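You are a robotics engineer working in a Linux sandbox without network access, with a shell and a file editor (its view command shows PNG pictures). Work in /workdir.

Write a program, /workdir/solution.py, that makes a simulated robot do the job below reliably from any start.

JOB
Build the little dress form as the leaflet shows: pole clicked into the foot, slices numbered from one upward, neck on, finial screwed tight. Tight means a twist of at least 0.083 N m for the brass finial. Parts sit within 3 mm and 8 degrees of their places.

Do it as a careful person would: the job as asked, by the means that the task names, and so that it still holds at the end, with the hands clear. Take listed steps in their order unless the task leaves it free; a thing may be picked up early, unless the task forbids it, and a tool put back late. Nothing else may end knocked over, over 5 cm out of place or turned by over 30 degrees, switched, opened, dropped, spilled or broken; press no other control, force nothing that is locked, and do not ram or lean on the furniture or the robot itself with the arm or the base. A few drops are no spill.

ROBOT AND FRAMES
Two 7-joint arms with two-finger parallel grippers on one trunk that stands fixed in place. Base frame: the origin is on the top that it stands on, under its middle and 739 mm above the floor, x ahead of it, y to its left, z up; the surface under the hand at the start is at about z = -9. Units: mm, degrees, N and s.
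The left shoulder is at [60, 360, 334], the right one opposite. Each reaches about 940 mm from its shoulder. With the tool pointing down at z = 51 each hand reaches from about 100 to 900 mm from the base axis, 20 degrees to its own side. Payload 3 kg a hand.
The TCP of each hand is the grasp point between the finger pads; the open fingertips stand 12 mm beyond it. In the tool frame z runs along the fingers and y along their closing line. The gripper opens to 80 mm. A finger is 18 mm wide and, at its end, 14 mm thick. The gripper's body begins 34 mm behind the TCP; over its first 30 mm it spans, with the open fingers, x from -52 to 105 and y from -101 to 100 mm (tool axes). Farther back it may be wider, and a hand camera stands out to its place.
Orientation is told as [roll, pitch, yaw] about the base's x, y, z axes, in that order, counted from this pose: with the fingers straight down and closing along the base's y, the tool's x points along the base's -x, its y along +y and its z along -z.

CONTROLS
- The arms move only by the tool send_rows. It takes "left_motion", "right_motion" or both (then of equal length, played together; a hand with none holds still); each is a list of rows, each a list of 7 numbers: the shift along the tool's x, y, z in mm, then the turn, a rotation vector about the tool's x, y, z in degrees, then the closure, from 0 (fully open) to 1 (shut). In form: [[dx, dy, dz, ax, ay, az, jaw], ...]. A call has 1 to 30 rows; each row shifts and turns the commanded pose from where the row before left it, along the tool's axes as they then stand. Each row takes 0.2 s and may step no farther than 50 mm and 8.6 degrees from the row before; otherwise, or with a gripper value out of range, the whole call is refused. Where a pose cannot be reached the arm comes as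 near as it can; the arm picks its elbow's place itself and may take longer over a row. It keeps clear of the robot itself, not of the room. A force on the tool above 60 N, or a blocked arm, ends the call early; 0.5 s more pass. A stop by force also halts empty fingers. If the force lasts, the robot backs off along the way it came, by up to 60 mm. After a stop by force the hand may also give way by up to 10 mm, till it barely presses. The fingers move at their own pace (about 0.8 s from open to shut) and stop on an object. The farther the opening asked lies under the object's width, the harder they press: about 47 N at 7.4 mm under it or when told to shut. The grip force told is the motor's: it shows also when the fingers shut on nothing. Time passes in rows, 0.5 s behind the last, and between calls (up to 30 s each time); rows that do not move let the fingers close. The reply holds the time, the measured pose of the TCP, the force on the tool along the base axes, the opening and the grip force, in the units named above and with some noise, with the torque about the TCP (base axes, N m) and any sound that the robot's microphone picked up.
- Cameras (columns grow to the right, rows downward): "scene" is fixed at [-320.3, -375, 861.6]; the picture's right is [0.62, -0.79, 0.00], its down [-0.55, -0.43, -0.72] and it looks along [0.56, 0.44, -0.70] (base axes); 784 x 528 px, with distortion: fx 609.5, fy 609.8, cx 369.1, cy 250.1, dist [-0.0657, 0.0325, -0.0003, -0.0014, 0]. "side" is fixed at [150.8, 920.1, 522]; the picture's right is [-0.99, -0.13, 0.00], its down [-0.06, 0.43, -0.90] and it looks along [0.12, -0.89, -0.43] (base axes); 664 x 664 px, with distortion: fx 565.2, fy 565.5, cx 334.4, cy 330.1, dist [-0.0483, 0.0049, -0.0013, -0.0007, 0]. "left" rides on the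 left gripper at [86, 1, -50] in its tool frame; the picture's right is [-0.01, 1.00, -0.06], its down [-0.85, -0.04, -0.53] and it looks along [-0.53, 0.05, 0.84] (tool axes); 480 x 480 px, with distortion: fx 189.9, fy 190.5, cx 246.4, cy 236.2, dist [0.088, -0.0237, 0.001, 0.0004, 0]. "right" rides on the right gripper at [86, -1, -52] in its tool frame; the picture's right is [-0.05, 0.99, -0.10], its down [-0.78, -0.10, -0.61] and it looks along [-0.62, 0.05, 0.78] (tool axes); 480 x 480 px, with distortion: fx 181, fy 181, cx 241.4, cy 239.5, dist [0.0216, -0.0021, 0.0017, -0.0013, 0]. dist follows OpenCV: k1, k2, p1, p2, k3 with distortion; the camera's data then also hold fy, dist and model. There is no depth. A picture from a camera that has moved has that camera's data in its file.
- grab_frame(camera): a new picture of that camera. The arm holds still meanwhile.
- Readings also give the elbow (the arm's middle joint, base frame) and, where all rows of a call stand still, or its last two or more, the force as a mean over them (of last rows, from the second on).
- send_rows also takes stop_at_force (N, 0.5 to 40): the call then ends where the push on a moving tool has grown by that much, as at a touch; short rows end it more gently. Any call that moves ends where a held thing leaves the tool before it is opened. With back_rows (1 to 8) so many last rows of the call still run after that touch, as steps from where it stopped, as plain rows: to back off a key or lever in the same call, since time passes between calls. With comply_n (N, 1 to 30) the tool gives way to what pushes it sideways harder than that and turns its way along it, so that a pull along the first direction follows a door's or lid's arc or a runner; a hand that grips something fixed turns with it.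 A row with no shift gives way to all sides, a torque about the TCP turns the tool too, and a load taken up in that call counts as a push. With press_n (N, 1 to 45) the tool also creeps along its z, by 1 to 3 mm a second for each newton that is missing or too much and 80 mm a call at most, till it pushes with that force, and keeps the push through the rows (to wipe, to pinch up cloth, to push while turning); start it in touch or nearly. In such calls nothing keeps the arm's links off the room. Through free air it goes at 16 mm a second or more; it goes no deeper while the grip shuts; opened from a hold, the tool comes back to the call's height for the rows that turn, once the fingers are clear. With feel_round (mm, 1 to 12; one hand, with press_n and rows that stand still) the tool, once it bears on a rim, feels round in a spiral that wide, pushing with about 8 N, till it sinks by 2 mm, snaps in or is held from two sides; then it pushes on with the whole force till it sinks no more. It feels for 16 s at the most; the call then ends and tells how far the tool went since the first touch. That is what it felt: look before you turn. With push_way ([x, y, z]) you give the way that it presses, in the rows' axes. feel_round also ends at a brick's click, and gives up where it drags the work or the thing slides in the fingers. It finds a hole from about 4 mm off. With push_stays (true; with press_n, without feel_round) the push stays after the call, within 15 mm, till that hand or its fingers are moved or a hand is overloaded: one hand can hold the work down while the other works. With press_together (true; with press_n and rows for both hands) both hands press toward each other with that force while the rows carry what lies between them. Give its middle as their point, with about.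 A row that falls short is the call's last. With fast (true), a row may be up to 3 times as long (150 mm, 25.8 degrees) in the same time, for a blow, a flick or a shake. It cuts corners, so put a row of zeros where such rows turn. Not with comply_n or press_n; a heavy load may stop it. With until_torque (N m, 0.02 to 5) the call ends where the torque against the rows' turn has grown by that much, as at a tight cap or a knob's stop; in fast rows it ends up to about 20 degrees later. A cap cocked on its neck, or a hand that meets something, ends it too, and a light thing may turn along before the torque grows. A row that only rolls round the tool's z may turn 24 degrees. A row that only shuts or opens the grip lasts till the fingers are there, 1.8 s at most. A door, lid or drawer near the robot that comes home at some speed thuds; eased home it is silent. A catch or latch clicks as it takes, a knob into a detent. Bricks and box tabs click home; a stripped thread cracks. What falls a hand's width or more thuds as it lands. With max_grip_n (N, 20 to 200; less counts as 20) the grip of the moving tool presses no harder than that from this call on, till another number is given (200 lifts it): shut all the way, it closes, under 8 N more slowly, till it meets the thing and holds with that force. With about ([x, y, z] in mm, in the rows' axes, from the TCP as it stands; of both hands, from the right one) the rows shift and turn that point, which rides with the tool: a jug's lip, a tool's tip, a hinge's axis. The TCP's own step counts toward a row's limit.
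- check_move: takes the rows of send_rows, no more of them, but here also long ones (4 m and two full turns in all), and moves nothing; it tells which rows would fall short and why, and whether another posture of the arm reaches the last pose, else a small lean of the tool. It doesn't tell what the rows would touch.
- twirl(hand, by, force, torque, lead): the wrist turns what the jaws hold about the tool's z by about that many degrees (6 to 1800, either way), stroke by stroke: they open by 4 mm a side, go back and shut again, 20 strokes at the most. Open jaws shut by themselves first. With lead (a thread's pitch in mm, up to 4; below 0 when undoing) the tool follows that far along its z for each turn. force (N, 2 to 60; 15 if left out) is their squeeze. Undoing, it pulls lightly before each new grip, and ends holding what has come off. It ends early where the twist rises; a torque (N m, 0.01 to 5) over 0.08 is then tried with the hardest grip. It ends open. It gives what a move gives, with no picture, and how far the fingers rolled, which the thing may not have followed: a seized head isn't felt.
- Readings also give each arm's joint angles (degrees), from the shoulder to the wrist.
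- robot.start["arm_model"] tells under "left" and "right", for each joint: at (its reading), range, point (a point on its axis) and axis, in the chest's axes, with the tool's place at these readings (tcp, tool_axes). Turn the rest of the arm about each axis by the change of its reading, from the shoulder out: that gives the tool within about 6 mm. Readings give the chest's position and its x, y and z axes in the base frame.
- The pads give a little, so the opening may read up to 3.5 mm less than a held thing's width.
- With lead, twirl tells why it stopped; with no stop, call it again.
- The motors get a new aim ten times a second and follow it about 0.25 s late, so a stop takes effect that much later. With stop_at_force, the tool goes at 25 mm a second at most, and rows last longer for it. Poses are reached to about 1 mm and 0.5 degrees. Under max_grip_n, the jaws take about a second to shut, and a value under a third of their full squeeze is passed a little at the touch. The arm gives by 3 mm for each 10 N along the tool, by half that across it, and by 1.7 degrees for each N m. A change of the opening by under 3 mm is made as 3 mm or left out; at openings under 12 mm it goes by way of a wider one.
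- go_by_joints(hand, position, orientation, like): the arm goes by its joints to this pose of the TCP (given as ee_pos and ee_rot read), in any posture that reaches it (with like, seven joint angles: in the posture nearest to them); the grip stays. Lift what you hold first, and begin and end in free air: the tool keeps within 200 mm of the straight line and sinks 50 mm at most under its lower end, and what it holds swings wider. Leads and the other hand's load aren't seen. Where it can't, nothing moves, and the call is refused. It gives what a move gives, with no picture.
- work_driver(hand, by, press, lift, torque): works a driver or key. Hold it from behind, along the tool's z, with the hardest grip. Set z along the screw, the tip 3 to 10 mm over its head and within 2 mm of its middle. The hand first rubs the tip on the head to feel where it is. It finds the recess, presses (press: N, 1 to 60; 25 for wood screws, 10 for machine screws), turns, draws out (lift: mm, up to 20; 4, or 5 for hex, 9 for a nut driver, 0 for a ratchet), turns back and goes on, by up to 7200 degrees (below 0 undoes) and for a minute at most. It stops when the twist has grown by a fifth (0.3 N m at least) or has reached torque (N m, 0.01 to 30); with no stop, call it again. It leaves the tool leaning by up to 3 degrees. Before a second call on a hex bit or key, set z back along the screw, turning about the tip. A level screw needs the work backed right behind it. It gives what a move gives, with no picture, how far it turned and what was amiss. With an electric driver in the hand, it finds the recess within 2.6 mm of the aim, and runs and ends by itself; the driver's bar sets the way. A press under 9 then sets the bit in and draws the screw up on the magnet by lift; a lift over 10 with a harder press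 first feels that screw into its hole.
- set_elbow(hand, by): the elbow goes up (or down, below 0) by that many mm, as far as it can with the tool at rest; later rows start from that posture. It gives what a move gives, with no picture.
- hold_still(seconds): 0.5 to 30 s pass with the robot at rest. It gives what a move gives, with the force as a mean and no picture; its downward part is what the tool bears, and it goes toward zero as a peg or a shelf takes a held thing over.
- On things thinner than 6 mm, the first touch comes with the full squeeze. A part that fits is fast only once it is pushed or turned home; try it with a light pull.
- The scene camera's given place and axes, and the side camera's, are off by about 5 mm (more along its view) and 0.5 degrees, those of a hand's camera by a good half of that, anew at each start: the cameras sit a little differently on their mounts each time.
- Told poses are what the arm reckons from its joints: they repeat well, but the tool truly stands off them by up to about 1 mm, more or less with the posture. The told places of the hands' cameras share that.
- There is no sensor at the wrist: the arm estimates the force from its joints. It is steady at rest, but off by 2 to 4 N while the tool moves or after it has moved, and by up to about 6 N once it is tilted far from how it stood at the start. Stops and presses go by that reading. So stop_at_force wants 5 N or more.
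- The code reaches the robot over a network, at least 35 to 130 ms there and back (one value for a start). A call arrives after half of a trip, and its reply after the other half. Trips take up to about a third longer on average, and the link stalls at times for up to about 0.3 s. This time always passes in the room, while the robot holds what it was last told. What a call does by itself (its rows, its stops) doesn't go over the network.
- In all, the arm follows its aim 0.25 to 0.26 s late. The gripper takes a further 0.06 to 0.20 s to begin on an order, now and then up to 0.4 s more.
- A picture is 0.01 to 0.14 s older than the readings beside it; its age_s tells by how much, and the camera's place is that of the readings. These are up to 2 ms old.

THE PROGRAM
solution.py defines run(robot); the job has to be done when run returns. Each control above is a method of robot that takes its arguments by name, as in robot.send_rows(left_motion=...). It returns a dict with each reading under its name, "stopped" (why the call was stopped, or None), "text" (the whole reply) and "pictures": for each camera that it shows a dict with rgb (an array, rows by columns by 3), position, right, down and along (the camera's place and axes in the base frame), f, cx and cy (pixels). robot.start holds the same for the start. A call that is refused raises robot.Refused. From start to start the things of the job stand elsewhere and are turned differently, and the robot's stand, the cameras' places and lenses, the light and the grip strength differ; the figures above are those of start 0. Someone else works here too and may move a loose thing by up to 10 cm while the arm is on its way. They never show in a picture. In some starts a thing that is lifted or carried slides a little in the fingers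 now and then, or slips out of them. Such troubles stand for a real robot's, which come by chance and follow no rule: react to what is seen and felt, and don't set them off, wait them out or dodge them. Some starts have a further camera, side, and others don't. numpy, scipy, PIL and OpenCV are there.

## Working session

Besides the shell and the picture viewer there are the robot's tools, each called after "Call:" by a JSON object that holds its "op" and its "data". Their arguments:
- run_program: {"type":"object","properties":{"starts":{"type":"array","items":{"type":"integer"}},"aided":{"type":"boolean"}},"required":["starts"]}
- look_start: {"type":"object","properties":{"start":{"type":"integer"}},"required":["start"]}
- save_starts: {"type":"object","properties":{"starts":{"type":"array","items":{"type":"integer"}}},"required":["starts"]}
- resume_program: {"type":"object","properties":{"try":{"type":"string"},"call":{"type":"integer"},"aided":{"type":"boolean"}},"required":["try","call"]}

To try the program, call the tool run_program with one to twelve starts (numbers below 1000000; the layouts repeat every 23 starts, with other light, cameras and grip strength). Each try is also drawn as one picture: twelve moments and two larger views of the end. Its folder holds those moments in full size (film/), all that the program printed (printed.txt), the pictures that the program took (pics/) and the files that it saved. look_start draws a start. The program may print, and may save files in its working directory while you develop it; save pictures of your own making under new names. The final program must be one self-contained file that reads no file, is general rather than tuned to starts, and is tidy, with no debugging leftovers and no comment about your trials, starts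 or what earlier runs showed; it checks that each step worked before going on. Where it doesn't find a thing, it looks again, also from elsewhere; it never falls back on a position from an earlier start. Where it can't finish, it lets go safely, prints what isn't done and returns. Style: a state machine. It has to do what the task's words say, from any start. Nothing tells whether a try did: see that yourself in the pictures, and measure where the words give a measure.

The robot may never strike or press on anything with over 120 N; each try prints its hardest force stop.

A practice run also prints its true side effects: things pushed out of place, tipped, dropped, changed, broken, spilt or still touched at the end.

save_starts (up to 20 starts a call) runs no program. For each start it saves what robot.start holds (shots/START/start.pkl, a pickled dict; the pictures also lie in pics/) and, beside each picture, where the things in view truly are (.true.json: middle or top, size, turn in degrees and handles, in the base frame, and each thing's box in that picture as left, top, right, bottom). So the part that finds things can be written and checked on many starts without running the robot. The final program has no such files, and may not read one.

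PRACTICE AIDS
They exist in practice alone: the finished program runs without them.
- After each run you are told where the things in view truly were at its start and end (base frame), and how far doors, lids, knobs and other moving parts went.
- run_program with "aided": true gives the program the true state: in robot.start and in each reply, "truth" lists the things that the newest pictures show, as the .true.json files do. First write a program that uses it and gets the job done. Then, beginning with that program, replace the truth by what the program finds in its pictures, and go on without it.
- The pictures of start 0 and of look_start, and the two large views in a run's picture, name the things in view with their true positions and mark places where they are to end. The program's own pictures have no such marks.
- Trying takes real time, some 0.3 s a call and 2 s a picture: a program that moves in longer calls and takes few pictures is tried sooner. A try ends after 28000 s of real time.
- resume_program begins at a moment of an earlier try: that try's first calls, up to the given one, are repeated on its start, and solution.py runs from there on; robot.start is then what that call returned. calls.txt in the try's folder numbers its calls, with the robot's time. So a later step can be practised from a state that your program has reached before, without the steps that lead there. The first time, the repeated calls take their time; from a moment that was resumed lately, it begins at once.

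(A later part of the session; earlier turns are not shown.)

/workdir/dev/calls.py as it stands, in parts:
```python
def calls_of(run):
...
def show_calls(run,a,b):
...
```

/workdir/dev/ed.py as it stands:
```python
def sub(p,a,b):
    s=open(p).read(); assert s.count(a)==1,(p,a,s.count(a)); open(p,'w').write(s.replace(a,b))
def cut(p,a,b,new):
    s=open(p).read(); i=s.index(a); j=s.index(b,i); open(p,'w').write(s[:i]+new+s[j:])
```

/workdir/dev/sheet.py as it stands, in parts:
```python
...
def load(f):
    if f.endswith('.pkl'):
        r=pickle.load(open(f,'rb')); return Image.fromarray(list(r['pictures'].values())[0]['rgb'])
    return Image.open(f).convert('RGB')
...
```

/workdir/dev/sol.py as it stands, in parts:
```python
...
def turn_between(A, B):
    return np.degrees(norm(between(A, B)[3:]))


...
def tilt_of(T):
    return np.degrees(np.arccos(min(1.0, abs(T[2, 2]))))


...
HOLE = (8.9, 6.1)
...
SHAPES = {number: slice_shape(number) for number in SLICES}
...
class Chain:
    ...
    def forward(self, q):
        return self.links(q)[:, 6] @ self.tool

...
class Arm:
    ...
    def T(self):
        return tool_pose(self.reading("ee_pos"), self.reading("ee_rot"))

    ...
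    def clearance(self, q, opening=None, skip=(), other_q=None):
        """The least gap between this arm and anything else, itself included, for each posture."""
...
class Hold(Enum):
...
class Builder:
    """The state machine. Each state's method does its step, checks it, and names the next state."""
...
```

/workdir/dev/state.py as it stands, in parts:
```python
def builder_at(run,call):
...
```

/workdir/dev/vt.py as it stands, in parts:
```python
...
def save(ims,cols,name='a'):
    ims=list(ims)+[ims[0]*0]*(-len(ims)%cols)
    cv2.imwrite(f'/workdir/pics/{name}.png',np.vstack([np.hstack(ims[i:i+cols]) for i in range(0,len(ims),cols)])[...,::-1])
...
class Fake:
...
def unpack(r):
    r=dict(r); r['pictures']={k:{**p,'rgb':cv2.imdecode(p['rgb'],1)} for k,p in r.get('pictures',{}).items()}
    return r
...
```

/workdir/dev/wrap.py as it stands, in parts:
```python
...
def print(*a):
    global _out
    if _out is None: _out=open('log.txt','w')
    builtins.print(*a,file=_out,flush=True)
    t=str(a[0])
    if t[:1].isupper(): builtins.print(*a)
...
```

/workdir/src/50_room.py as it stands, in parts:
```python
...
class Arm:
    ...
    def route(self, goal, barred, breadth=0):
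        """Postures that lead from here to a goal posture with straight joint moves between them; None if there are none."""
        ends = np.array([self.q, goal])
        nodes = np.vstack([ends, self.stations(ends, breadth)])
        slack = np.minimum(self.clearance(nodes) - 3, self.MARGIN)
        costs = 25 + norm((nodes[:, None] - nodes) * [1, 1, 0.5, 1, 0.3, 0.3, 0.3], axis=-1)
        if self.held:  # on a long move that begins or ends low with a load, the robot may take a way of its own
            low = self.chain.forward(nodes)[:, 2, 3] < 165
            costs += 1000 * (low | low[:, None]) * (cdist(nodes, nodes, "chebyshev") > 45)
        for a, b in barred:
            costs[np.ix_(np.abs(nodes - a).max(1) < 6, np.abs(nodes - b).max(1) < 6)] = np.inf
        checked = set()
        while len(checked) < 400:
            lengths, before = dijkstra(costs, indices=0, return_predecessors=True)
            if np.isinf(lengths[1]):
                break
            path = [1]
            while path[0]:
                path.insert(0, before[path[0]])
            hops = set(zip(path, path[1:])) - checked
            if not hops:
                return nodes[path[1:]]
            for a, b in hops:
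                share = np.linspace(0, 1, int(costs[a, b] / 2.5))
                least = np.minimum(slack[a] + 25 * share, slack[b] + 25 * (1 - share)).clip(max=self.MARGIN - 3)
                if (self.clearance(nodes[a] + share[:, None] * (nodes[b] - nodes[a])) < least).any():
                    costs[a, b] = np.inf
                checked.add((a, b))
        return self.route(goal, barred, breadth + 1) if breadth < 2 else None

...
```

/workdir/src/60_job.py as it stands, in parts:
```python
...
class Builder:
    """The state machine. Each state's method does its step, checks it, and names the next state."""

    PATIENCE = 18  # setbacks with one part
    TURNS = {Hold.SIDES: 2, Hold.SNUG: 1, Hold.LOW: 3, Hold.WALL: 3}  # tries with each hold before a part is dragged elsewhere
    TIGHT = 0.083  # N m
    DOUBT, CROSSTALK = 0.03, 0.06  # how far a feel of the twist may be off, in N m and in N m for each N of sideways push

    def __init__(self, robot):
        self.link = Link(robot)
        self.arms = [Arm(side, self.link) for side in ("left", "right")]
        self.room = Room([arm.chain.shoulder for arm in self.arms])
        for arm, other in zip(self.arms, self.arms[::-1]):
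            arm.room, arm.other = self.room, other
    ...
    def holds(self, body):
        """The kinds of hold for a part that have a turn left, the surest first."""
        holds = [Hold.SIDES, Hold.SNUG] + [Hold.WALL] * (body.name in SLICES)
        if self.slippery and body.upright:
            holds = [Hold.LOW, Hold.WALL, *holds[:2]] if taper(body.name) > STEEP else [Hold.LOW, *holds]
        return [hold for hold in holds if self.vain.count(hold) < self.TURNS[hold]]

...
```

Call:
{"op": "run_program", "data": {"starts": [1159,1163,1175], "aided": true}}

```text
start 1159: the program ran to its end; ended at 1083 s after 538 calls; force stops 0; side effects: none; picture: runs/098_start1159/film.png
truly, at the start (base frame, mm): iron foot middle [382.0, -170.0, 26.0], turned -93.0 degrees; number one slice middle [446.0, 27.0, 6.0], turned 91.0 degrees; number two slice middle [265.0, -166.0, 6.0], turned 117.0 degrees; number three slice middle [229.0, 67.0, 6.0], turned 104.0 degrees; number four slice middle [383.0, 218.0, 1.0], turned -24.0 degrees; number five slice middle [381.0, -287.0, 6.0], turned -14.0 degrees; number six slice middle [369.0, -36.0, 6.0], turned -115.0 degrees; number seven slice middle [406.0, -413.0, 6.0], turned -3.0 degrees; number eight slice middle [559.0, -432.0, 5.0], turned 19.0 degrees; wooden neck middle [453.0, 104.0, 7.0], turned 129.0 degrees; flat pole middle [476.0, -249.0, 86.0], turned -86.0 degrees; brass finial middle [281.0, 173.0, 11.0], turned -40.0 degrees; leaflet middle [636.0, -98.0, 126.0], turned -84.0 degrees; blue work board middle [375.0, -156.0, 8.0], turned -84.0 degrees
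truly, at the end (base frame, mm): iron foot middle [383.0, -170.0, 26.0], turned -93.0 degrees; number one slice middle [446.0, 27.0, 6.0], turned 91.0 degrees; number two slice middle [265.0, -166.0, 6.0], turned 117.0 degrees; number three slice middle [229.0, 67.0, 6.0], turned 104.0 degrees; number four slice middle [383.0, 218.0, 1.0], turned -24.0 degrees; number five slice middle [381.0, -287.0, 6.0], turned -14.0 degrees; number six slice middle [369.0, -36.0, 6.0], turned -115.0 degrees; number seven slice middle [406.0, -413.0, 6.0], turned -3.0 degrees; number eight slice middle [563.0, -400.0, 4.0], turned 43.0 degrees; wooden neck middle [453.0, 104.0, 7.0], turned 129.0 degrees; flat pole middle [383.0, -170.0, 116.0], turned -93.0 degrees; brass finial middle [281.0, 173.0, 11.0], turned -40.0 degrees
FETCH: the right arm was stopped on its way: stopped (right hand): the held thing left the tool; the commanded pose is now the measured one
SURVEY: the form is not in sight
SURVEY: the form is not in sight
SURVEY: the form is not in sight
SURVEY: the form is not in sight
SURVEY: the form is not in sight
SURVEY: the form is not in sight
SURVEY: the form is not in sight
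SURVEY: the form is not in sight
SURVEY: the form is not in sight
SURVEY: the form is not in sight
SURVEY: the form is not in sight
SURVEY: the form is not in sight
SURVEY: the form is not in sight
SURVEY: the form is not in sight
SURVEY: the form is not in sight
SURVEY: the form is not in sight
SURVEY: the form is not in sight
SURVEY: the form is not in sight
Not done: slice 8, the neck, the finial

start 1163: the program ran to its end; ended at 1164 s after 624 calls; force stops 0; side effects: none; picture: runs/098_start1163/film.png
truly, at the start (base frame, mm): iron foot middle [289.0, 6.0, 32.0], turned -179.0 degrees; number one slice middle [376.0, -186.0, 11.0], turned -156.0 degrees; number two slice middle [370.0, 328.0, 11.0], turned 165.0 degrees; number three slice middle [162.0, -4.0, 11.0], turned 179.0 degrees; number four slice middle [447.0, 188.0, 11.0], turned -167.0 degrees; number five slice middle [226.0, 352.0, 11.0], turned 132.0 degrees; number six slice middle [165.0, -146.0, 11.0], turned -124.0 degrees; number seven slice middle [320.0, 178.0, 11.0], turned 100.0 degrees; number eight slice middle [400.0, -312.0, 11.0], turned 73.0 degrees; wooden neck middle [300.0, 277.0, 12.0], turned 12.0 degrees; flat pole middle [393.0, -96.0, 96.0], turned 81.0 degrees; brass finial middle [463.0, 338.0, 18.0], turned -42.0 degrees; leaflet middle [592.0, 19.0, 130.0], turned -98.0 degrees; blue work board middle [316.0, 27.0, 13.0], turned -99.0 degrees
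truly, at the end (base frame, mm): iron foot middle [292.0, 12.0, 37.0], turned 175.0 degrees; number one slice middle [295.0, 11.0, 74.0], turned 175.0 degrees; number two slice middle [297.0, 10.0, 90.0], turned 174.0 degrees; number three slice middle [384.0, 69.0, 11.0], turned -4.0 degrees; number four slice middle [447.0, 188.0, 11.0], turned -167.0 degrees; number five slice middle [226.0, 352.0, 11.0], turned 132.0 degrees; number six slice middle [165.0, -146.0, 11.0], turned -124.0 degrees; number seven slice middle [320.0, 178.0, 11.0], turned 100.0 degrees; number eight slice middle [400.0, -312.0, 11.0], turned 73.0 degrees; wooden neck middle [300.0, 277.0, 12.0], turned 12.0 degrees; flat pole middle [301.0, 9.0, 132.0], turned 175.0 degrees; brass finial middle [223.0, 25.0, 18.0], turned -113.0 degrees
Dropped (placed) finial
FETCH: slice 3 did not come up
LINE_UP: the right arm was stopped on its way: stopped (right hand): the held thing left the tool; the commanded pose is now the measured one
FETCH: the fingers missed slice 3
SURVEY: the left arm was stopped on its way: stopped (left hand): the held thing left the tool; the commanded pose is now the measured one
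SURVEY: the form is not in sight
SURVEY: the form is not in sight
SURVEY: the form is not in sight
SURVEY: the form is not in sight
SURVEY: the form is not in sight
SURVEY: the form is not in sight
SURVEY: the form is not in sight
SURVEY: the form is not in sight
SURVEY: the form is not in sight
SURVEY: the form is not in sight
SURVEY: the form is not in sight
SURVEY: the form is not in sight
Not done: slice 3, slice 4, slice 5, slice 6, slice 7, slice 8, the neck, the finial

start 1175: the program ran to its end; ended at 758 s after 428 calls; force stops 0; side effects: none; picture: runs/098_start1175/film.png
truly, at the start (base frame, mm): iron foot middle [395.0, -51.0, 26.0], turned -1.0 degrees; number one slice middle [218.0, -55.0, 7.0], turned 89.0 degrees; number two slice middle [348.0, -250.0, 7.0], turned 47.0 degrees; number three slice middle [245.0, 48.0, 7.0], turned -88.0 degrees; number four slice middle [372.0, 233.0, 7.0], turned -45.0 degrees; number five slice middle [445.0, 140.0, 7.0], turned -41.0 degrees; number six slice middle [365.0, 68.0, 7.0], turned 138.0 degrees; number seven slice middle [219.0, -235.0, 7.0], turned -5.0 degrees; number eight slice middle [337.0, -414.0, 4.0], turned -107.0 degrees; wooden neck middle [439.0, 258.0, 8.0], turned 28.0 degrees; flat pole middle [423.0, -167.0, 86.0], turned -88.0 degrees; brass finial middle [479.0, 221.0, 13.0], turned 104.0 degrees; leaflet middle [615.0, -129.0, 126.0], turned -98.0 degrees; orange t-shirt middle [359.0, 440.0, 24.0], its own corners (two of the hem, then the upper outer ends) [[370.0, 405.0, 0.0], [375.0, 431.0, -5.0], [448.0, 491.0, -5.0], [256.0, 418.0, -5.0]], the middle of its top edge [344.0, 484.0, -5.0], 21% lying open; blue work board middle [341.0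, -60.0, 8.0], turned -93.0 degrees
truly, at the end (base frame, mm): iron foot middle [396.0, -51.0, 26.0], turned -1.0 degrees; number one slice middle [396.0, -51.0, 61.0], turned 0.0 degrees; number two slice middle [396.0, -52.0, 76.0], turned 0.0 degrees; number three slice middle [262.0, 11.0, 7.0], turned -102.0 degrees; number four slice middle [373.0, 233.0, 7.0], turned -45.0 degrees; number five slice middle [445.0, 140.0, 7.0], turned -41.0 degrees; number six slice middle [365.0, 68.0, 7.0], turned 138.0 degrees; number seven slice middle [220.0, -235.0, 7.0], turned -5.0 degrees; number eight slice middle [337.0, -414.0, 4.0], turned -107.0 degrees; wooden neck middle [439.0, 258.0, 8.0], turned 28.0 degrees; flat pole middle [396.0, -51.0, 116.0], turned 0.0 degrees; brass finial middle [479.0, 221.0, 13.0], turned 104.0 degrees
FETCH: the fingers missed slice 3
FETCH: the fingers missed slice 3
FETCH: the fingers missed slice 3
FETCH: slice 3 did not come up
FETCH: slice 3 did not come up
FETCH: slice 3 did not come up
FETCH: the fingers missed slice 3
FETCH: the fingers missed slice 3
FETCH: the fingers missed slice 3
FETCH: slice 3 did not come up
FETCH: slice 3 did not come up
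FETCH: slice 3 did not come up
DRAG: the fingertips did not come down on slice 3
FETCH: the fingers missed slice 3
FETCH: the fingers missed slice 3
FETCH: the fingers missed slice 3
FETCH: slice 3 did not come up
FETCH: slice 3 did not come up
Not done: slice 3, slice 4, slice 5, slice 6, slice 7, slice 8, the neck, the finial
```

```bash
cd /workdir && cp dev/keep/final_w15a.py solution.py; for s in 1159 1163 1175; do echo $s; grep -h "^drag\|^set_down\|Dropped" runs/098_start$s/log.txt | cut -c1-100; done
```

```text
1159
1163
Dropped (placed) finial
set_down 3 call 203 pic 50 t 368.0
set_down 3 call 283 pic 74 t 546.5
1175
drag 3 call 186 pic 43 t 305.8
drag 3 call 311 pic 74 t 540.8
```

```bash
cd /workdir && n=$(grep -n "^fetch 3" runs/098_start1163/log.txt | head -1 | cut -d: -f1); tail -n +$n runs/098_start1163/log.txt | grep -v "^   slice [124-8]\|guess neck\|guess fin\|reads\|eyes\|err mean" | cut -c1-150 | head -78
```

```text
fetch 3 call 139 pic 34 t 250.3
   recognise 3 0.94
   ! 148 send_rows ['stopped in row 4 (right hand): the held thing left the tool; the commanded pose is now the']
   held right [-11.25  -0.   -16.24] [  0.    8.9 179.9] w 41.3 tool [147.   -5.   47.9] [  1.3  16.9 179. ]
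FETCH: slice 3 did not come up
recover 3 call 148 pic 35 t 263.1
   recognise 3 0.93
fetch 3 call 152 pic 36 t 267.3
   recognise 3 0.92
   load 1 0.91 [-11.38   0.25 -14.66]
   held right [-11.38   0.25 -14.66] [   0.2   21.1 -179.5] w 51.8 tool [141.9  -5.5  74.2] [  0.2  17.4 174. ]
line_up 3 call 163 pic 38 t 280.2
   ! 164 go_by_joints ['stopped (right hand): the held thing left the tool; the commanded pose is now the measured']
   held right [-11.38   0.25 -14.66] [   0.2   21.1 -179.5] w 42.1 tool [201.1  12.5 202.3] [ -0.5  21.6 178.8]
   hover off [-88.01   6.91 -28.67] form [289.29   5.35   3.98] 1.5 [[289.0, 6.0, 32.0], -179.0]
LINE_UP: the right arm was stopped on its way: stopped (right hand): the held thing left the tool; the commanded pose is now the measured one
recover 3 call 164 pic 38 t 282.1
survey 3 call 167 pic 38 t 286.1
   guess 3 [141.62 129.68   5.06] [0.33, 0.88]
   mounted 3 [0.41, 0.39] None
fetch 3 call 190 pic 48 t 327.0
   recognise 3 0.88
   load 1 0.33 [-7.96  3.83  3.63]
   load 2 0.32 [-4.69  5.01  3.1 ]
   load 3 0.2 [-1.94  2.45 -1.85]
   load 4 0.33 [-5.49  4.43  2.77]
   load 5 0.14 [-1.44  4.83 11.82]
   load 6 0.24 [-4.38  4.77  5.21]
   load 7 0.55 [19.19 -9.02 -8.82]
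   load 8 0.24 [27.43  0.18 -2.81]
   load 9 0.21 [  2.05 -38.36  -4.54]
   load 10 0.1 [-11.67   7.54   3.  ]
   load 11 0.05 [ 11.21  16.72 -24.29]
   load 12 0.09 [-17.78  -6.93  14.26]
   load 13 0.21 [21.58 -2.51  2.27]
   load 14 0.08 [-12.56 -10.72  13.93]
   load 15 0.08 [-14.51   9.67   6.17]
   load 16 0.06 [ -0.31 -14.06  -7.35]
   held right [19.19 -9.02 -8.82] [152.2  12.1 -66.7] w 52.1 tool [147.6 128.9  71.5] [ -0.2 -26.4 121.3]
line_up 3 call 203 pic 50 t 368.0
   held right [19.19 -9.02 -8.82] [152.2  12.1 -66.7] w 52.1 tool [147.6 128.9  71.5] [ -0.2 -26.4 121.3]
   hover off [-141.51  123.31 -159.47] form [289.19   5.13   3.97] 1.1 [[289.0, 6.0, 32.0], -179.0]
set_down 3 call 203 pic 50 t 368.0
   recognise 3 0.04
survey 3 call 214 pic 51 t 392.2
   guess 3 [ 291.68 -156.93   27.  ] [0.23, 0.89]
   mounted 3 [0.33, 0.33] None
fetch 3 call 237 pic 61 t 428.7
   recognise 3 0.84
FETCH: the fingers missed slice 3
recover 3 call 244 pic 62 t 459.6
survey 3 call 247 pic 62 t 463.9
   guess 3 [ 274.92 -135.86   11.37] [0.34, 0.92]
   mounted 3 [0.2, 0.28] None
fetch 3 call 270 pic 72 t 504.0
   recognise 3 0.81
   load 1 0.86 [12.73  0.47 -5.58]
   held left [12.73  0.47 -5.58] [ 179.4  -27.5 -178.5] w 52.1 tool [ 250.7 -151.1   77. ] [  0.1 -27.   33.4]
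line_up 3 call 283 pic 74 t 546.5
   held left [12.73  0.47 -5.58] [ 179.4  -27.5 -178.5] w 52.1 tool [ 250.7 -151.1   77. ] [  0.1 -27.   33.4]
   hover off [ -38.41 -156.69 -153.97] form [289.07   5.22   3.99] 0.9 [[289.0, 6.0, 32.0], -179.0]
set_down 3 call 283 pic 74 t 546.5
   recognise 3 0.87
fetch 3 call 293 pic 75 t 569.5
   recognise 3 0.83
   load 1 0.91 [ -0.74   0.11 -13.56]
   held left [ -0.74   0.11 -13.56] [-0.4  0.5 -0.1] w 51.6 tool [ 294.1 -203.2   79.1] [  0.2   0.1 179.1]
line_up 3 call 304 pic 77 t 584.9
   load 1 0.9 [ -0.44   0.15 -13.63]
   form 0.10 tip 0.13 [-0.69  0.17 -0.01]
   held left [ -0.44   0.15 -13.63] [-0.3  0.3 -0. ] w 51.6 tool [224.9   4.  245.1] [   0.2   -0.5 -178.8]
   hover off [-64.21  -1.59  14.13] form [288.94   5.46   3.99] -1.5 [[292.0, 12.0, 37.0], 175.0]
survey 3 call 307 pic 78 t 588.2
   ! 310 go_by_joints ['heard: thud', 'stopped (left hand): the held thing left the tool; the commanded pose is now the measured ']
SURVEY: the left arm was stopped on its way: stopped (left hand): the held thing left the tool; the commanded pose is now the measured one
recover 3 call 310 pic 79 t 595.1
survey 3 call 312 pic 79 t 598.2
SURVEY: the form is not in sight
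```

View /workdir/runs/098_start1163/film.png

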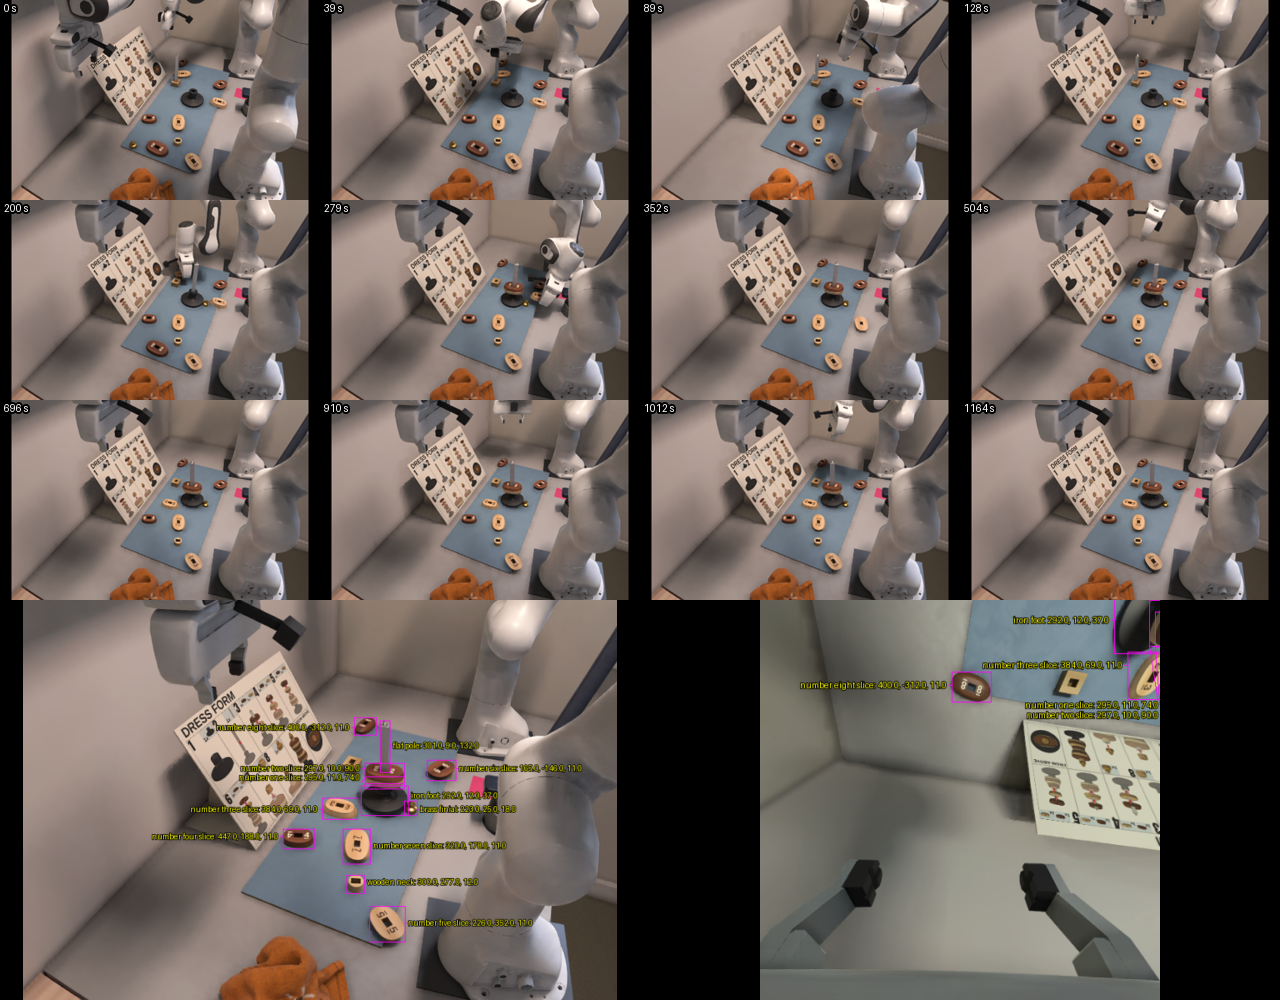

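```bash
cd /workdir && timeout 500 ./py <<'E'
run='098_start1163'; C=calls_of(run)
for i in range(283,309):
    name,kw,r,st=C[i]
    if name=='grab_frame': print(i,'pic',[(t['name'],t.get('middle')) for t in r.get('truth',[]) if 'foot' in t['name'] or 'pole' in t['name']])
    elif name=='go_by_joints':
        show_calls(run,i,i); print('      q',r[kw['hand']+'_joint angles'],'like',np.round(kw['like']))
B=builder_at(run,305); arm=B.arm; q0=arm.q; print('from',q0,arm.T[:3,3],C[303][2]['clock'])
for i in (305,306):
    if C[i][0]!='go_by_joints': continue
    q1=np.array(C[i][2]['left_joint angles']); Q=q0+np.linspace(0,1,11)[:,None]*(q1-q0)
    print(i,arm.clearance(Q).round(),why(arm,Q,None)); print(arm.chain.forward(Q)[::2,:3,3].round().tolist()); q0=q1
E
```

```text
283 pic [('iron foot', None), ('flat pole', None)]
284 set_down go_by_ l   [277.2, -106.2, 186.7] [0.3, -27.1, 33.5] F [-1.7, 1.8, 0.9] Tz 0.09 w 52.1   t 553.5
      q [131.0, 20.8, -60.3, 129.1, -10.9, 48.3, 112.7] like [131.  20. -60. 129. -11.  48. 113.]
285 set_down go_by_ l   [302.8, -137.7, 202.5] [-1.1, 82.3, 171.5] F [-3.4, 3.9, 2.4] Tz 0.22 w 52.1   t 559.8
      q [81.8, 18.9, 0.9, 132.8, -99.5, 76.6, -28.3] like [  83.   19.    0.  133. -100.   76.  -28.]
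286 set_down go_by_ l   [287.4, -197.4, 91.9] [-1.2, 82.5, 171.1] F [-2.9, 2.8, 2.3] Tz 0.31 w 52.1   t 561.1
      q [84.9, 41.0, 0.7, 115.6, -98.5, 78.6, -23.6] like [ 86.  41.   0. 116. -98.  78. -23.]
293 pic [('iron foot', None), ('flat pole', None)]
295 fetch go_by_ l   [308.8, -142.7, 128.9] [0.1, -0.5, 179.2] F [-0.6, 0.4, -0.1] Tz 0.08 w 69.1   t 575.2
      q [60.6, 20.0, 2.9, 125.0, -0.8, 35.3, -116.7] like [  64.   20.    0.  125.    1.   35. -118.]
296 fetch go_by_ l   [295.0, -203.6, 79.2] [0.0, -0.5, 179.2] F [-0.5, 0.6, 1.3] Tz 0.18 w 69.1   t 576.4
      q [65.1, 32.3, 2.2, 113.3, -1.3, 34.6, -112.8] like [  67.   32.    0.  113.    1.   34. -114.]
297 pic [('iron foot', None), ('flat pole', None)]
304 pic [('iron foot', None), ('flat pole', None)]
305 line_up go_by_ l   [307.2, -142.6, 189.9] [0.2, 0.1, 179.2] F [-0.8, 0.0, -0.3] Tz -0.02 w 51.6   t 586.5
      q [60.6, 12.9, 3.2, 124.5, -1.1, 42.4, -116.3] like [  64.   13.    0.  125.    0.   42. -117.]
306 line_up go_by_ l   [224.9, 4.0, 245.1] [0.2, -0.5, -178.8] F [0.3, -0.2, 0.2] Tz 0.11 w 51.6   t 588.2
      q [64.1, -19.8, 0.9, 153.7, 1.2, 46.0, -114.8] like [  65.  -20.    0.  154.    1.   46. -115.]
307 pic [('iron foot', None), ('flat pole', None)]
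308 survey go_by_ l   [430.3, 331.0, 280.0] [0.0, -4.3, 55.2] F [0.1, 0.9, 0.0] Tz 0.08 w 51.6   t 593.4
      q [4.2, -28.7, 1.7, 156.0, -3.9, 50.7, 63.4] like [  6. -29.   0. 156.  -5.  51.  64.]
from [  65.6   32.1    1.9  113.8   -1.8   33.9 -112.3] [ 294.1 -203.2   79.1] 584.9
305 [40. 41. 41. 41. 40. 42. 40. 41. 41. 40. 40.] [(40, 'leaflet', 6, [342.0, -151.0, 183.0]), (41, 'stand', 5, [305.0, -163.0, 402.0])]
[[293.0, -204.0, 80.0], [298.0, -194.0, 104.0], [301.0, -183.0, 127.0], [304.0, -170.0, 149.0], [306.0, -157.0, 170.0], [308.0, -143.0, 190.0]]
306 [40. 38. 34. 36. 41. 35. 29. 26. 20. 19. 23.] [(19, 'form', 6, [274.0, -1.0, 231.0]), (40, 'stand', 6, [235.0, -55.0, 233.0])]
[[308.0, -143.0, 190.0], [292.0, -116.0, 209.0], [276.0, -87.0, 225.0], [259.0, -57.0, 236.0], [242.0, -27.0, 243.0], [225.0, 3.0, 246.0]]
```

```bash
cd /workdir && timeout 500 ./py <<'E'
run='098_start1163'; C=calls_of(run)
for i in (269,276,283,293,297,304,307):
    name,kw,r,st=C[i]
    if name=='grab_frame': print(i,[{k:v for k,v in t.items() if k not in('box','size','boxes')} for t in r.get('truth',[]) if 'foot' in t['name']])
B=builder_at(run,284); arm=B.arm; q0=arm.q; print('from',q0,arm.T[:3,3],C[282][2]['clock'])
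for i in (284,285,286):
    q1=np.array(C[i][2]['left_joint angles']); Q=q0+np.linspace(0,1,11)[:,None]*(q1-q0)
    print(i,np.abs(q1-q0).max().round(),arm.clearance(Q).round(),why(arm,Q,None)); print(arm.chain.forward(Q)[::2,:3,3].round().tolist(),[round(tilt_of(T)) for T in arm.chain.forward(Q)]); q0=q1
    print('   ',C[i][2]['text'][:200].replace('\n',' | '))
ims=[cv2.resize(unpack(C[i][2])['pictures']['left']['rgb'],(400,400)) for i in (283,293,304)]
save(ims,3)
E
```

```text
283 [{'name': 'iron foot', 'centre': [289.0, 6.0, 32.0], 'yaw': -179.0, 'tilt': 0, 'foot_top_z': [3.0, 61.0]}]
293 [{'name': 'iron foot', 'centre': [291.0, 12.0, 37.0], 'yaw': 175.0, 'tilt': 6, 'foot_top_z': [2.0, 72.0]}]
297 [{'name': 'iron foot', 'centre': [291.0, 12.0, 37.0], 'yaw': 175.0, 'tilt': 6, 'foot_top_z': [2.0, 72.0]}]
304 [{'name': 'iron foot', 'centre': [292.0, 12.0, 37.0], 'yaw': 175.0, 'tilt': 6, 'foot_top_z': [2.0, 72.0]}]
307 [{'name': 'iron foot', 'centre': [292.0, 12.0, 37.0], 'yaw': 175.0, 'tilt': 6, 'foot_top_z': [2.0, 72.0]}]
from [124.6  42.3 -48.9 121.    9.4  40.9 106.6] [ 250.7 -151.1   77. ] 546.5
284 21.0 [ 2. 10. 15. 18. 23. 29. 36. 40. 40. 41. 41.] [(2, 'stand', 3, [-18.0, 19.0, 524.0]), (14, 'other', 5, 0)]
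[[250.0, -151.0, 77.0], [255.0, -147.0, 105.0], [260.0, -139.0, 130.0], [266.0, -130.0, 152.0], [272.0, -119.0, 171.0], [278.0, -106.0, 187.0]] [27, 27, 27, 27, 27, 27, 27, 27, 27, 27, 27]
    clock: 553.5 | left_ee_pos: [277.2, -106.2, 186.7] | left_ee_rot: [0.3, -27.1, 33.5] | left_wrist_force: [-1.7, 1.8, 0.9] | left_wrist_torque: [-0.14, -0.13, 0.09] | left_width: 52.1 | left_finger_force: 34.8 | lef
285 141.0 [41. 40. 27. 25. 31. 36. 18. 27. 28. 20. 32.] [(18, 'form', 6, [249.0, -0.0, 227.0]), (32, 'other', 5, 0)]
[[278.0, -106.0, 187.0], [284.0, -79.0, 165.0], [295.0, -66.0, 158.0], [306.0, -72.0, 163.0], [311.0, -97.0, 178.0], [303.0, -138.0, 203.0]] [27, 34, 40, 47, 53, 58, 63, 68, 73, 78, 82]
    clock: 559.8 | left_ee_pos: [302.8, -137.7, 202.5] | left_ee_rot: [-1.1, 82.3, 171.5] | left_wrist_force: [-3.4, 3.9, 2.4] | left_wrist_torque: [0.19, 0.13, 0.22] | left_width: 52.1 | left_finger_force: 35.4 | left
286 22.0 [32. 39. 40. 41. 41. 40. 34. 29. 24. 19. 14.] [(14, 'stand', 6, [156.0, -235.0, 108.0]), (23, 'stand', 4, [104.0, -68.0, 169.0])]
[[303.0, -138.0, 203.0], [301.0, -153.0, 183.0], [298.0, -166.0, 162.0], [294.0, -178.0, 140.0], [291.0, -188.0, 116.0], [287.0, -197.0, 91.0]] [82, 82, 82, 82, 82, 82, 82, 82, 82, 82, 82]
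    clock: 561.1 | left_ee_pos: [287.4, -197.4, 91.9] | left_ee_rot: [-1.2, 82.5, 171.1] | left_wrist_force: [-2.9, 2.8, 2.3] | left_wrist_torque: [0.2, 0.18, 0.31] | left_width: 52.1 | left_finger_force: 34.8 | left_j
```

View /workdir/pics/a.png

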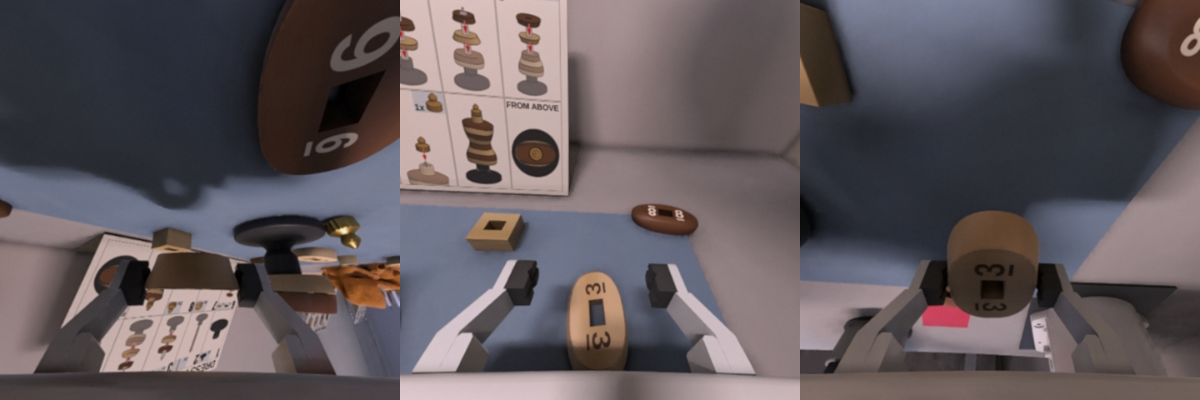

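```bash
cd /workdir && timeout 570 ./py <<'E'
import glob
rows=[]
for f in sorted(glob.glob('/workdir/runs/0[6-9]*/log.pkl')):
    run=f.split('/')[-2]
    try: C=calls_of(run); B=Builder(Fake(unpack(C[0][2])))
    except Exception as e: continue
    last=None
    for i in range(1,len(C)):
        name,kw,r,st=C[i]
        if isinstance(r,str): last=None; continue
        if name=='grab_frame': continue
        if name=='go_by_joints' and last and not r['stopped']:
            s=kw['hand']; arm=B.arms[s=='right']; q0=np.array(last[1][s+'_joint angles']); q1=np.array(r[s+'_joint angles'])
            if (last[0]==i-1 and C[i-1][0]=='go_by_joints' and C[i-1][1]['hand']==s):
                Q=q0+np.linspace(0,1,21)[:,None]*(q1-q0); T=arm.chain.forward(Q); z=T[:,2,3]
                L=norm(np.diff(T[:,:3,3],axis=0),axis=1).sum(); turn=sum(turn_between(a,b) for a,b in zip(T,T[1:]))
                d=T[-1,:3,3]-T[0,:3,3]; u=((T[:,:3,3]-T[0,:3,3])@d/max(d@d,1e-6)).clip(0,1); off=norm(T[:,:3,3]-T[0,:3,3]-u[:,None]*d,axis=1).max()
                rows.append((run,i,r[s+'_finger_force']>5 and r[s+'_width']>6,r['clock']-last[1]['clock'],np.abs(q1-q0).max(),L,turn,z[0],z[-1],z.min(),off,tilt_of(T[0]),tilt_of(T[-1]),max(map(tilt_of,T)),np.abs(q1-q0)))
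        last=(i,r)
pickle.dump(rows,open('/workdir/dev/hops.pkl','wb'))
A=np.array([r[2:14] for r in rows],float); print(len(A),A[:,0].sum())
for lo,hi in ((0,20),(20,40),(40,60),(60,90),(90,130),(130,180),(180,400)):
    for ld in (0,1):
        m=(A[:,2]>=lo)&(A[:,2]<hi)&(A[:,0]==ld)
        if m.any(): print(lo,hi,ld,m.sum(),np.percentile((A[m,1]-0.6)/A[m,2]*100,[5,50,90,100]).round(2))
E
```

```text
1195 605.0
0 20 0 165 [ 3.55  4.39  6.26 21.57]
0 20 1 215 [ 3.37  4.58  7.97 20.  ]
20 40 0 190 [2.83 3.38 5.86 7.46]
20 40 1 148 [2.78 3.36 4.01 7.69]
40 60 0 48 [2.5  2.96 3.31 5.01]
40 60 1 98 [2.61 2.82 3.37 4.33]
60 90 0 71 [2.46 2.67 3.21 4.07]
60 90 1 75 [2.47 2.6  2.82 9.39]
90 130 0 47 [2.44 2.53 2.67 2.76]
90 130 1 33 [2.48 2.6  3.4  3.86]
130 180 0 32 [2.42 2.48 2.53 2.99]
130 180 1 21 [2.43 2.52 3.27 4.04]
180 400 0 37 [2.4  2.43 2.47 2.52]
180 400 1 15 [2.41 2.45 3.63 3.89]
```

```bash
cd /workdir && python3 - <<'E'
import pickle,numpy as np
rows=pickle.load(open('dev/hops.pkl','rb'))
print('run call ld extra swing L turn z0 z1 zmin off tilt0 tilt1 tiltmax')
L=[]
for r in rows:
    exp=0.65+max(r[4]*0.0245,r[5]*0.0052,r[6]*0.0215)
    ex=r[3]-exp
    if r[4]>60 and (r[2] or ex>0.8): L.append((ex,r))
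L.sort(key=lambda x:-x[0])
for ex,r in L[:22]: print(r[0],r[1],int(r[2]),round(ex,1),np.round(r[4:14]).astype(int).tolist())
print('without detour, swing>100:')
ok=[r for ex,r in L if ex<0.6 and r[4]>100]
for r in sorted(ok,key=lambda r:r[9])[:22]: print(r[0],r[1],np.round(r[4:14]).astype(int).tolist())
print(len(ok),len(L))
E
```

```text
run call ld extra swing L turn z0 z1 zmin off tilt0 tilt1 tiltmax
096_start1161 50 1 4.5 [70, 145, 98, 198, 183, 148, 63, 84, 0, 84]
098_start1163 285 1 1.2 [141, 148, 209, 187, 203, 158, 54, 27, 82, 82]
094_start1159 522 1 0.8 [152, 74, 192, 184, 201, 168, 22, 27, 83, 83]
087_start1158 291 1 0.7 [109, 192, 160, 177, 89, 87, 35, 27, 83, 83]
087_start1158 143 1 0.7 [165, 82, 216, 128, 94, 91, 33, 27, 83, 83]
094_start1159 372 1 0.7 [105, 386, 153, 184, 202, 130, 103, 27, 83, 83]
094_start1161 363 1 0.7 [105, 120, 149, 183, 194, 146, 37, 27, 83, 83]
094_start1163 538 1 0.6 [166, 118, 203, 188, 203, 172, 30, 27, 83, 83]
087_start1159 375 1 0.6 [109, 456, 108, 251, 82, 82, 115, 0, 74, 74]
087_start1155 714 1 0.5 [81, 175, 98, 192, 82, 82, 40, 0, 83, 83]
074_start1111 445 1 0.5 [108, 205, 107, 195, 86, 86, 74, 0, 83, 83]
061_start1075 100 1 0.5 [68, 303, 77, 99, 230, 99, 24, 12, 9, 12]
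094_start1163 843 1 0.4 [112, 441, 141, 195, 189, 129, 131, 29, 70, 70]
085_start1157 343 1 0.4 [114, 203, 160, 222, 131, 126, 33, 27, 83, 83]
094_start1156 131 1 0.4 [92, 230, 30, 235, 56, 56, 54, 8, 8, 20]
063_start1101 103 1 0.4 [106, 425, 117, 69, 234, 69, 132, 27, 27, 39]
085_start1160 250 1 0.3 [111, 547, 7, 122, 67, 67, 103, 8, 8, 10]
085_start1165 464 1 0.3 [141, 214, 189, 181, 81, 81, 83, 0, 82, 82]
061_start1078 110 1 0.3 [105, 424, 116, 68, 233, 68, 132, 27, 27, 39]
094_start1156 364 1 0.2 [113, 290, 136, 180, 229, 180, 87, 36, 36, 49]
062_start1095 60 1 0.2 [87, 177, 99, 263, 239, 239, 13, 0, 7, 7]
061_start1079 81 1 0.2 [92, 422, 71, 123, 238, 123, 62, 0, 0, 0]
without detour, swing>100:
085_start1162 309 [260, 568, 360, 333, 45, 45, 112, 0, 0, 13]
085_start1160 250 [111, 547, 7, 122, 67, 67, 103, 8, 8, 10]
061_start1078 110 [105, 424, 116, 68, 233, 68, 132, 27, 27, 39]
063_start1101 103 [106, 425, 117, 69, 234, 69, 132, 27, 27, 39]
085_start1165 943 [123, 277, 86, 259, 71, 71, 15, 0, 61, 61]
085_start1165 103 [206, 276, 328, 191, 75, 75, 16, 0, 33, 33]
087_start1155 838 [123, 176, 143, 176, 80, 80, 62, 0, 74, 74]
085_start1165 464 [141, 214, 189, 181, 81, 81, 83, 0, 82, 82]
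063_start1099 233 [146, 201, 235, 134, 81, 81, 47, 30, 30, 30]
085_start1165 374 [182, 361, 333, 360, 81, 81, 28, 0, 80, 80]
087_start1159 375 [109, 456, 108, 251, 82, 82, 115, 0, 74, 74]
087_start1161 722 [190, 370, 340, 364, 84, 84, 24, 0, 83, 83]
074_start1111 445 [108, 205, 107, 195, 86, 86, 74, 0, 83, 83]
085_start1157 255 [292, 281, 360, 249, 87, 87, 40, 0, 9, 9]
087_start1158 606 [130, 326, 216, 266, 99, 96, 41, 0, 88, 88]
085_start1165 630 [194, 444, 323, 332, 98, 98, 57, 0, 88, 90]
061_start1075 80 [130, 139, 136, 124, 229, 124, 6, 0, 0, 0]
063_start1098 73 [131, 139, 137, 124, 228, 124, 6, 0, 1, 1]
085_start1165 417 [114, 180, 108, 179, 140, 125, 56, 0, 83, 83]
085_start1157 343 [114, 203, 160, 222, 131, 126, 33, 27, 83, 83]
094_start1163 843 [112, 441, 141, 195, 189, 129, 131, 29, 70, 70]
094_start1163 887 [105, 178, 101, 186, 201, 151, 53, 0, 82, 82]
54 144
```

```bash
cd /workdir && timeout 500 ./py <<'E'
run='098_start1175'; C=calls_of(run)
ks=[i for i in range(1,len(C)) if not isinstance(C[i][2],str) and 'left the tool' in str(C[i][2].get('stopped'))]
print(ks)
show_calls(run,ks[0]-3,ks[0]); print([ (C[k-1][2]['left_width'],C[k-1][2]['right_width'],max(C[k-1][2]['left_finger_force'],C[k-1][2]['right_finger_force'])) for k in ks])
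show_calls(run,313,318)
run='097_start1173'; C=calls_of(run); show_calls(run,302,305)
for n in (3,8):
    o=SHAPES[n].outline; print(n,[(z,o[np.abs(o[:,2]-z)<.01,0].max().round(1)) for z in np.unique(o[:,2].round(2))])
print(HOLE)
E
grep -n -A8 "^drag 3 call 311" runs/098_start1175/log.txt | cut -c1-150
```

```text
[134, 169, 182, 259, 272, 307, 408, 422]
131 fetch send_r l (4, [-2.2, 1.0, 4.4, 0.0, 0.0, 0.0], 0.55) {'stop_at_force': 7} [246.0, 20.8, 20.8] [-13.4, 26.4, 176.3] F [-0.1, 0.5, 0.2] Tz 0.22 w 36.0 stopped in row 4 (left hand):   t 206.6
132 fetch send_r l (3, [0.0, 0.0, 0.0, 0.0, 0.0, 0.0], 0.74) {'max_grip_n': 20} [246.2, 20.6, 23.2] [-13.1, 26.6, 176.6] F [-1.3, 2.6, 8.4] Tz -0.02 w 26.1   t 208.3
133 fetch send_r l (3, [0.0, 0.0, 0.0, 0.0, 0.0, 0.0], 0.74) {'max_grip_n': 200} [246.2, 20.4, 23.2] [-13.1, 26.6, 176.6] F [-1.2, 2.3, 8.2] Tz -0.02 w 26.1   t 209.5
134 fetch send_r l (4, [15.3, -7.2, -29.5, -0.1, -0.2, -0.2], 0.74)  [246.5, 21.3, 45.8] [-13.2, 26.1, 176.7] F [-0.5, 1.6, -1.1] Tz -0.12 w 21.4 stopped in row 4 (left hand):   t 210.7
[(26.1, 70.3, 16.3), (79.9, 25.7, 17.6), (79.9, 25.7, 17.8), (25.4, 70.0, 15.8), (25.7, 70.0, 16.4), (79.9, 25.4, 17.8), (25.7, 79.9, 16.8), (25.4, 79.9, 17.2)]
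313 drag send_r l (3, [0.0, 0.0, 0.0, 0.0, 0.0, 0.0], 1.0) {'max_grip_n': 20} [480.0, 350.0, 449.6] [0.1, 0.0, -0.1] F [-0.5, 0.8, -1.8] Tz 0.01 w 0.0   t 549.3
314 drag go_by_ l   [261.3, 77.9, 88.6] [-0.2, 0.0, 39.9] F [-0.9, 1.2, 0.2] Tz 0.08 w 0.0   t 552.4
315 drag send_r l (2, [0.0, 0.0, 30.0, 0.0, 0.0, -0.0], 1.0)  [261.2, 77.6, 58.5] [-0.3, 0.0, 39.8] F [-1.4, 0.8, -0.1] Tz 0.08 w 0.0   t 553.3
316 drag send_r l (7, [-0.0, 0.0, 34.0, 0.0, 0.0, -0.0], 1.0) {'stop_at_force': 7} [261.3, 77.7, 23.5] [-0.2, 0.0, 39.8] F [-1.6, 1.2, -0.9] Tz 0.16 w 0.0   t 555.3
317 drag send_r l (4, [-0.0, 0.0, 5.0, 0.0, 0.0, -0.0], 1.0) {'stop_at_force': 7} [261.1, 77.3, 18.9] [-0.2, 0.0, 39.8] F [-2.4, 0.7, -0.1] Tz 0.06 w 0.0   t 556.6
318 recover hold_s l  {'seconds': 1} [261.1, 77.2, 19.0] [-0.2, 0.0, 39.8] F [-2.3, 0.6, -0.1] Tz 0.06 w 0.0   t 558.2
302 fetch send_r l (4, [-2.2, 1.1, 4.4, 0.0, -0.0, 0.0], 0.51) {'stop_at_force': 7} [160.0, -192.0, 18.8] [-13.4, 26.2, -19.1] F [-0.9, 2.0, -0.7] Tz 0.33 w 39.1 stopped in row 4 (left hand):   t 542.6
303 fetch send_r l (3, [0.0, 0.0, 0.0, 0.0, 0.0, 0.0], 0.69) {'max_grip_n': 20} [160.1, -191.9, 18.8] [-13.5, 26.1, -19.1] F [-0.7, 2.0, -1.1] Tz 0.34 w 33.9   t 544.0
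304 fetch send_r l (3, [0.0, 0.0, 0.0, 0.0, 0.0, 0.0], 0.69) {'max_grip_n': 200} [160.1, -191.9, 18.8] [-13.5, 26.1, -19.1] F [-0.8, 2.0, -1.0] Tz 0.35 w 33.6   t 545.2
305 fetch send_r l (4, [14.8, -6.9, -29.6, 0.2, 0.1, 0.0], 0.69)  [160.3, -191.4, 52.4] [-13.7, 26.5, -19.2] F [0.2, 2.2, -1.3] Tz 0.01 w 33.6   t 546.7
3 [(np.float64(0.0), np.float64(39.5)), (np.float64(14.55), np.float64(31.8))]
8 [(np.float64(0.0), np.float64(42.3)), (np.float64(5.8), np.float64(42.8)), (np.float64(10.9), np.float64(38.4)), (np.float64(14.55), np.float64(26.9))]
(8.9, 6.1)
222:drag 3 call 311 pic 74 t 540.8
223-DRAG: the fingertips did not come down on slice 3
224-recover 3 call 317 pic 74 t 556.6
225-   recognise 3 0.09
226-   reads [0.45 0.09 0.45 0.11 0.47 0.08 0.45 0.08] 0.02
227-survey 3 call 321 pic 75 t 561.3
228-   slice 1 [0.89 0.56 0.31]
229-   slice 7 [0.94 0.92 0.93]
230-   slice 5 [0.94 0.89 0.93]
```

```bash
cd /workdir && python3 - <<'E'
exec(open('dev/ed.py').read())
p='src/60_job.py'
if 'TURNS = {' in open(p).read():
  sub(p,'''    TURNS = {Hold.SIDES: 2, Hold.SNUG: 1, Hold.LOW: 3, Hold.WALL: 3}  # tries with each hold before a part is dragged elsewhere
''','''    TURNS = (3, 3, 1, 1)  # attempts with each hold, from the surest on, before a part is dragged elsewhere
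''')
  sub(p,'[hold for hold in holds if self.vain.count(hold) < self.TURNS[hold]]','[hold for hold, turns in zip(holds, self.TURNS) if self.vain.count(hold) < turns]')
  p='src/50_room.py'
  sub(p,'''        if self.held:  # on a long move that begins or ends low with a load, the robot may take a way of its own
            low = self.chain.forward(nodes)[:, 2, 3] < 165
''','''        tools = self.chain.forward(nodes)
        if self.held:  # on a long move that begins or ends low with a load, the robot may take a way of its own
            low = tools[:, 2, 3] < 165
''')
  sub(p,'''.clip(max=self.MARGIN - 3)
''','''.clip(max=self.MARGIN - 3)
                if self.held and breadth < 2 and abs(tilt_of(tools[a]) - tilt_of(tools[b])) > 30:
                    least += 22 * np.sin(np.pi * share)  # a hand that tips its load over is given a wider berth
''')
E
timeout 570 ./py <<'E'
import glob,time
C=calls_of('098_start1175')
for i in range(300,345):
    if C[i][0]=='grab_frame':
        c=[t['centre'] for t in C[i][2].get('truth',[]) if 'three' in t['name']]
        if c and i<325: print(i,c)
def plan(run,i,C):
    j=i
    while C[j+1][0]=='go_by_joints' and C[j+1][3][1] is C[i][3][1]: j+=1
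    B=builder_at(run,i); arm=B.arm; t=time.time(); way=arm.route(np.array(C[j][1]['like']),[])
    return arm,way,j-i+1,time.time()-t
arm,way,n,t=plan('098_start1163',284,calls_of('098_start1163')); q0=arm.q
for q1 in way:
    Q=q0+np.linspace(0,1,11)[:,None]*(q1-q0); print(arm.chain.forward(q1[None])[0,:3,3].round(),arm.clearance(Q).round()); q0=q1
out=[]
for f in sorted(glob.glob('/workdir/runs/0[89]*/log.pkl')):
    run=f.split('/')[-2]
    if run[:3] not in('085','087','094','097','098'): continue
    C=calls_of(run)
    for i in range(2,len(C)-2):
        if C[i][3][0]=='set_down' and C[i-1][3][1] is not C[i][3][1] and C[i][0]=='go_by_joints' and C[i][3][1]['held']:
            try: arm,way,n,t=plan(run,i,C)
            except Exception as e: continue
            if way is None: print('none',run,i)
            else: out.append((len(way),t,arm.chain.forward(way)[:,2,3].max()))
out=np.array(out); print(len(out),np.percentile(out,[50,90,100],axis=0).round(1))
E
```

```text
301 [[263.0, 76.0, 7.0]]
311 [[261.0, 78.0, 7.0]]
321 [[256.0, 20.0, 7.0]]
324 [[256.0, 20.0, 7.0]]
[ 277. -106.  187.] [ 2. 11. 14. 18. 23. 29. 36. 41. 40. 41. 40.]
[ 303. -138.  352.] [40. 43. 39. 39. 35. 36. 39. 41. 41. 41. 40.]
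[ 287. -197.   92.] [40. 40. 39. 31. 29. 33. 40. 35. 18. 15. 14.]
89 [[  3.    0.1 202.6]
 [  4.    0.7 344.2]
 [  5.   20.7 414. ]]
```

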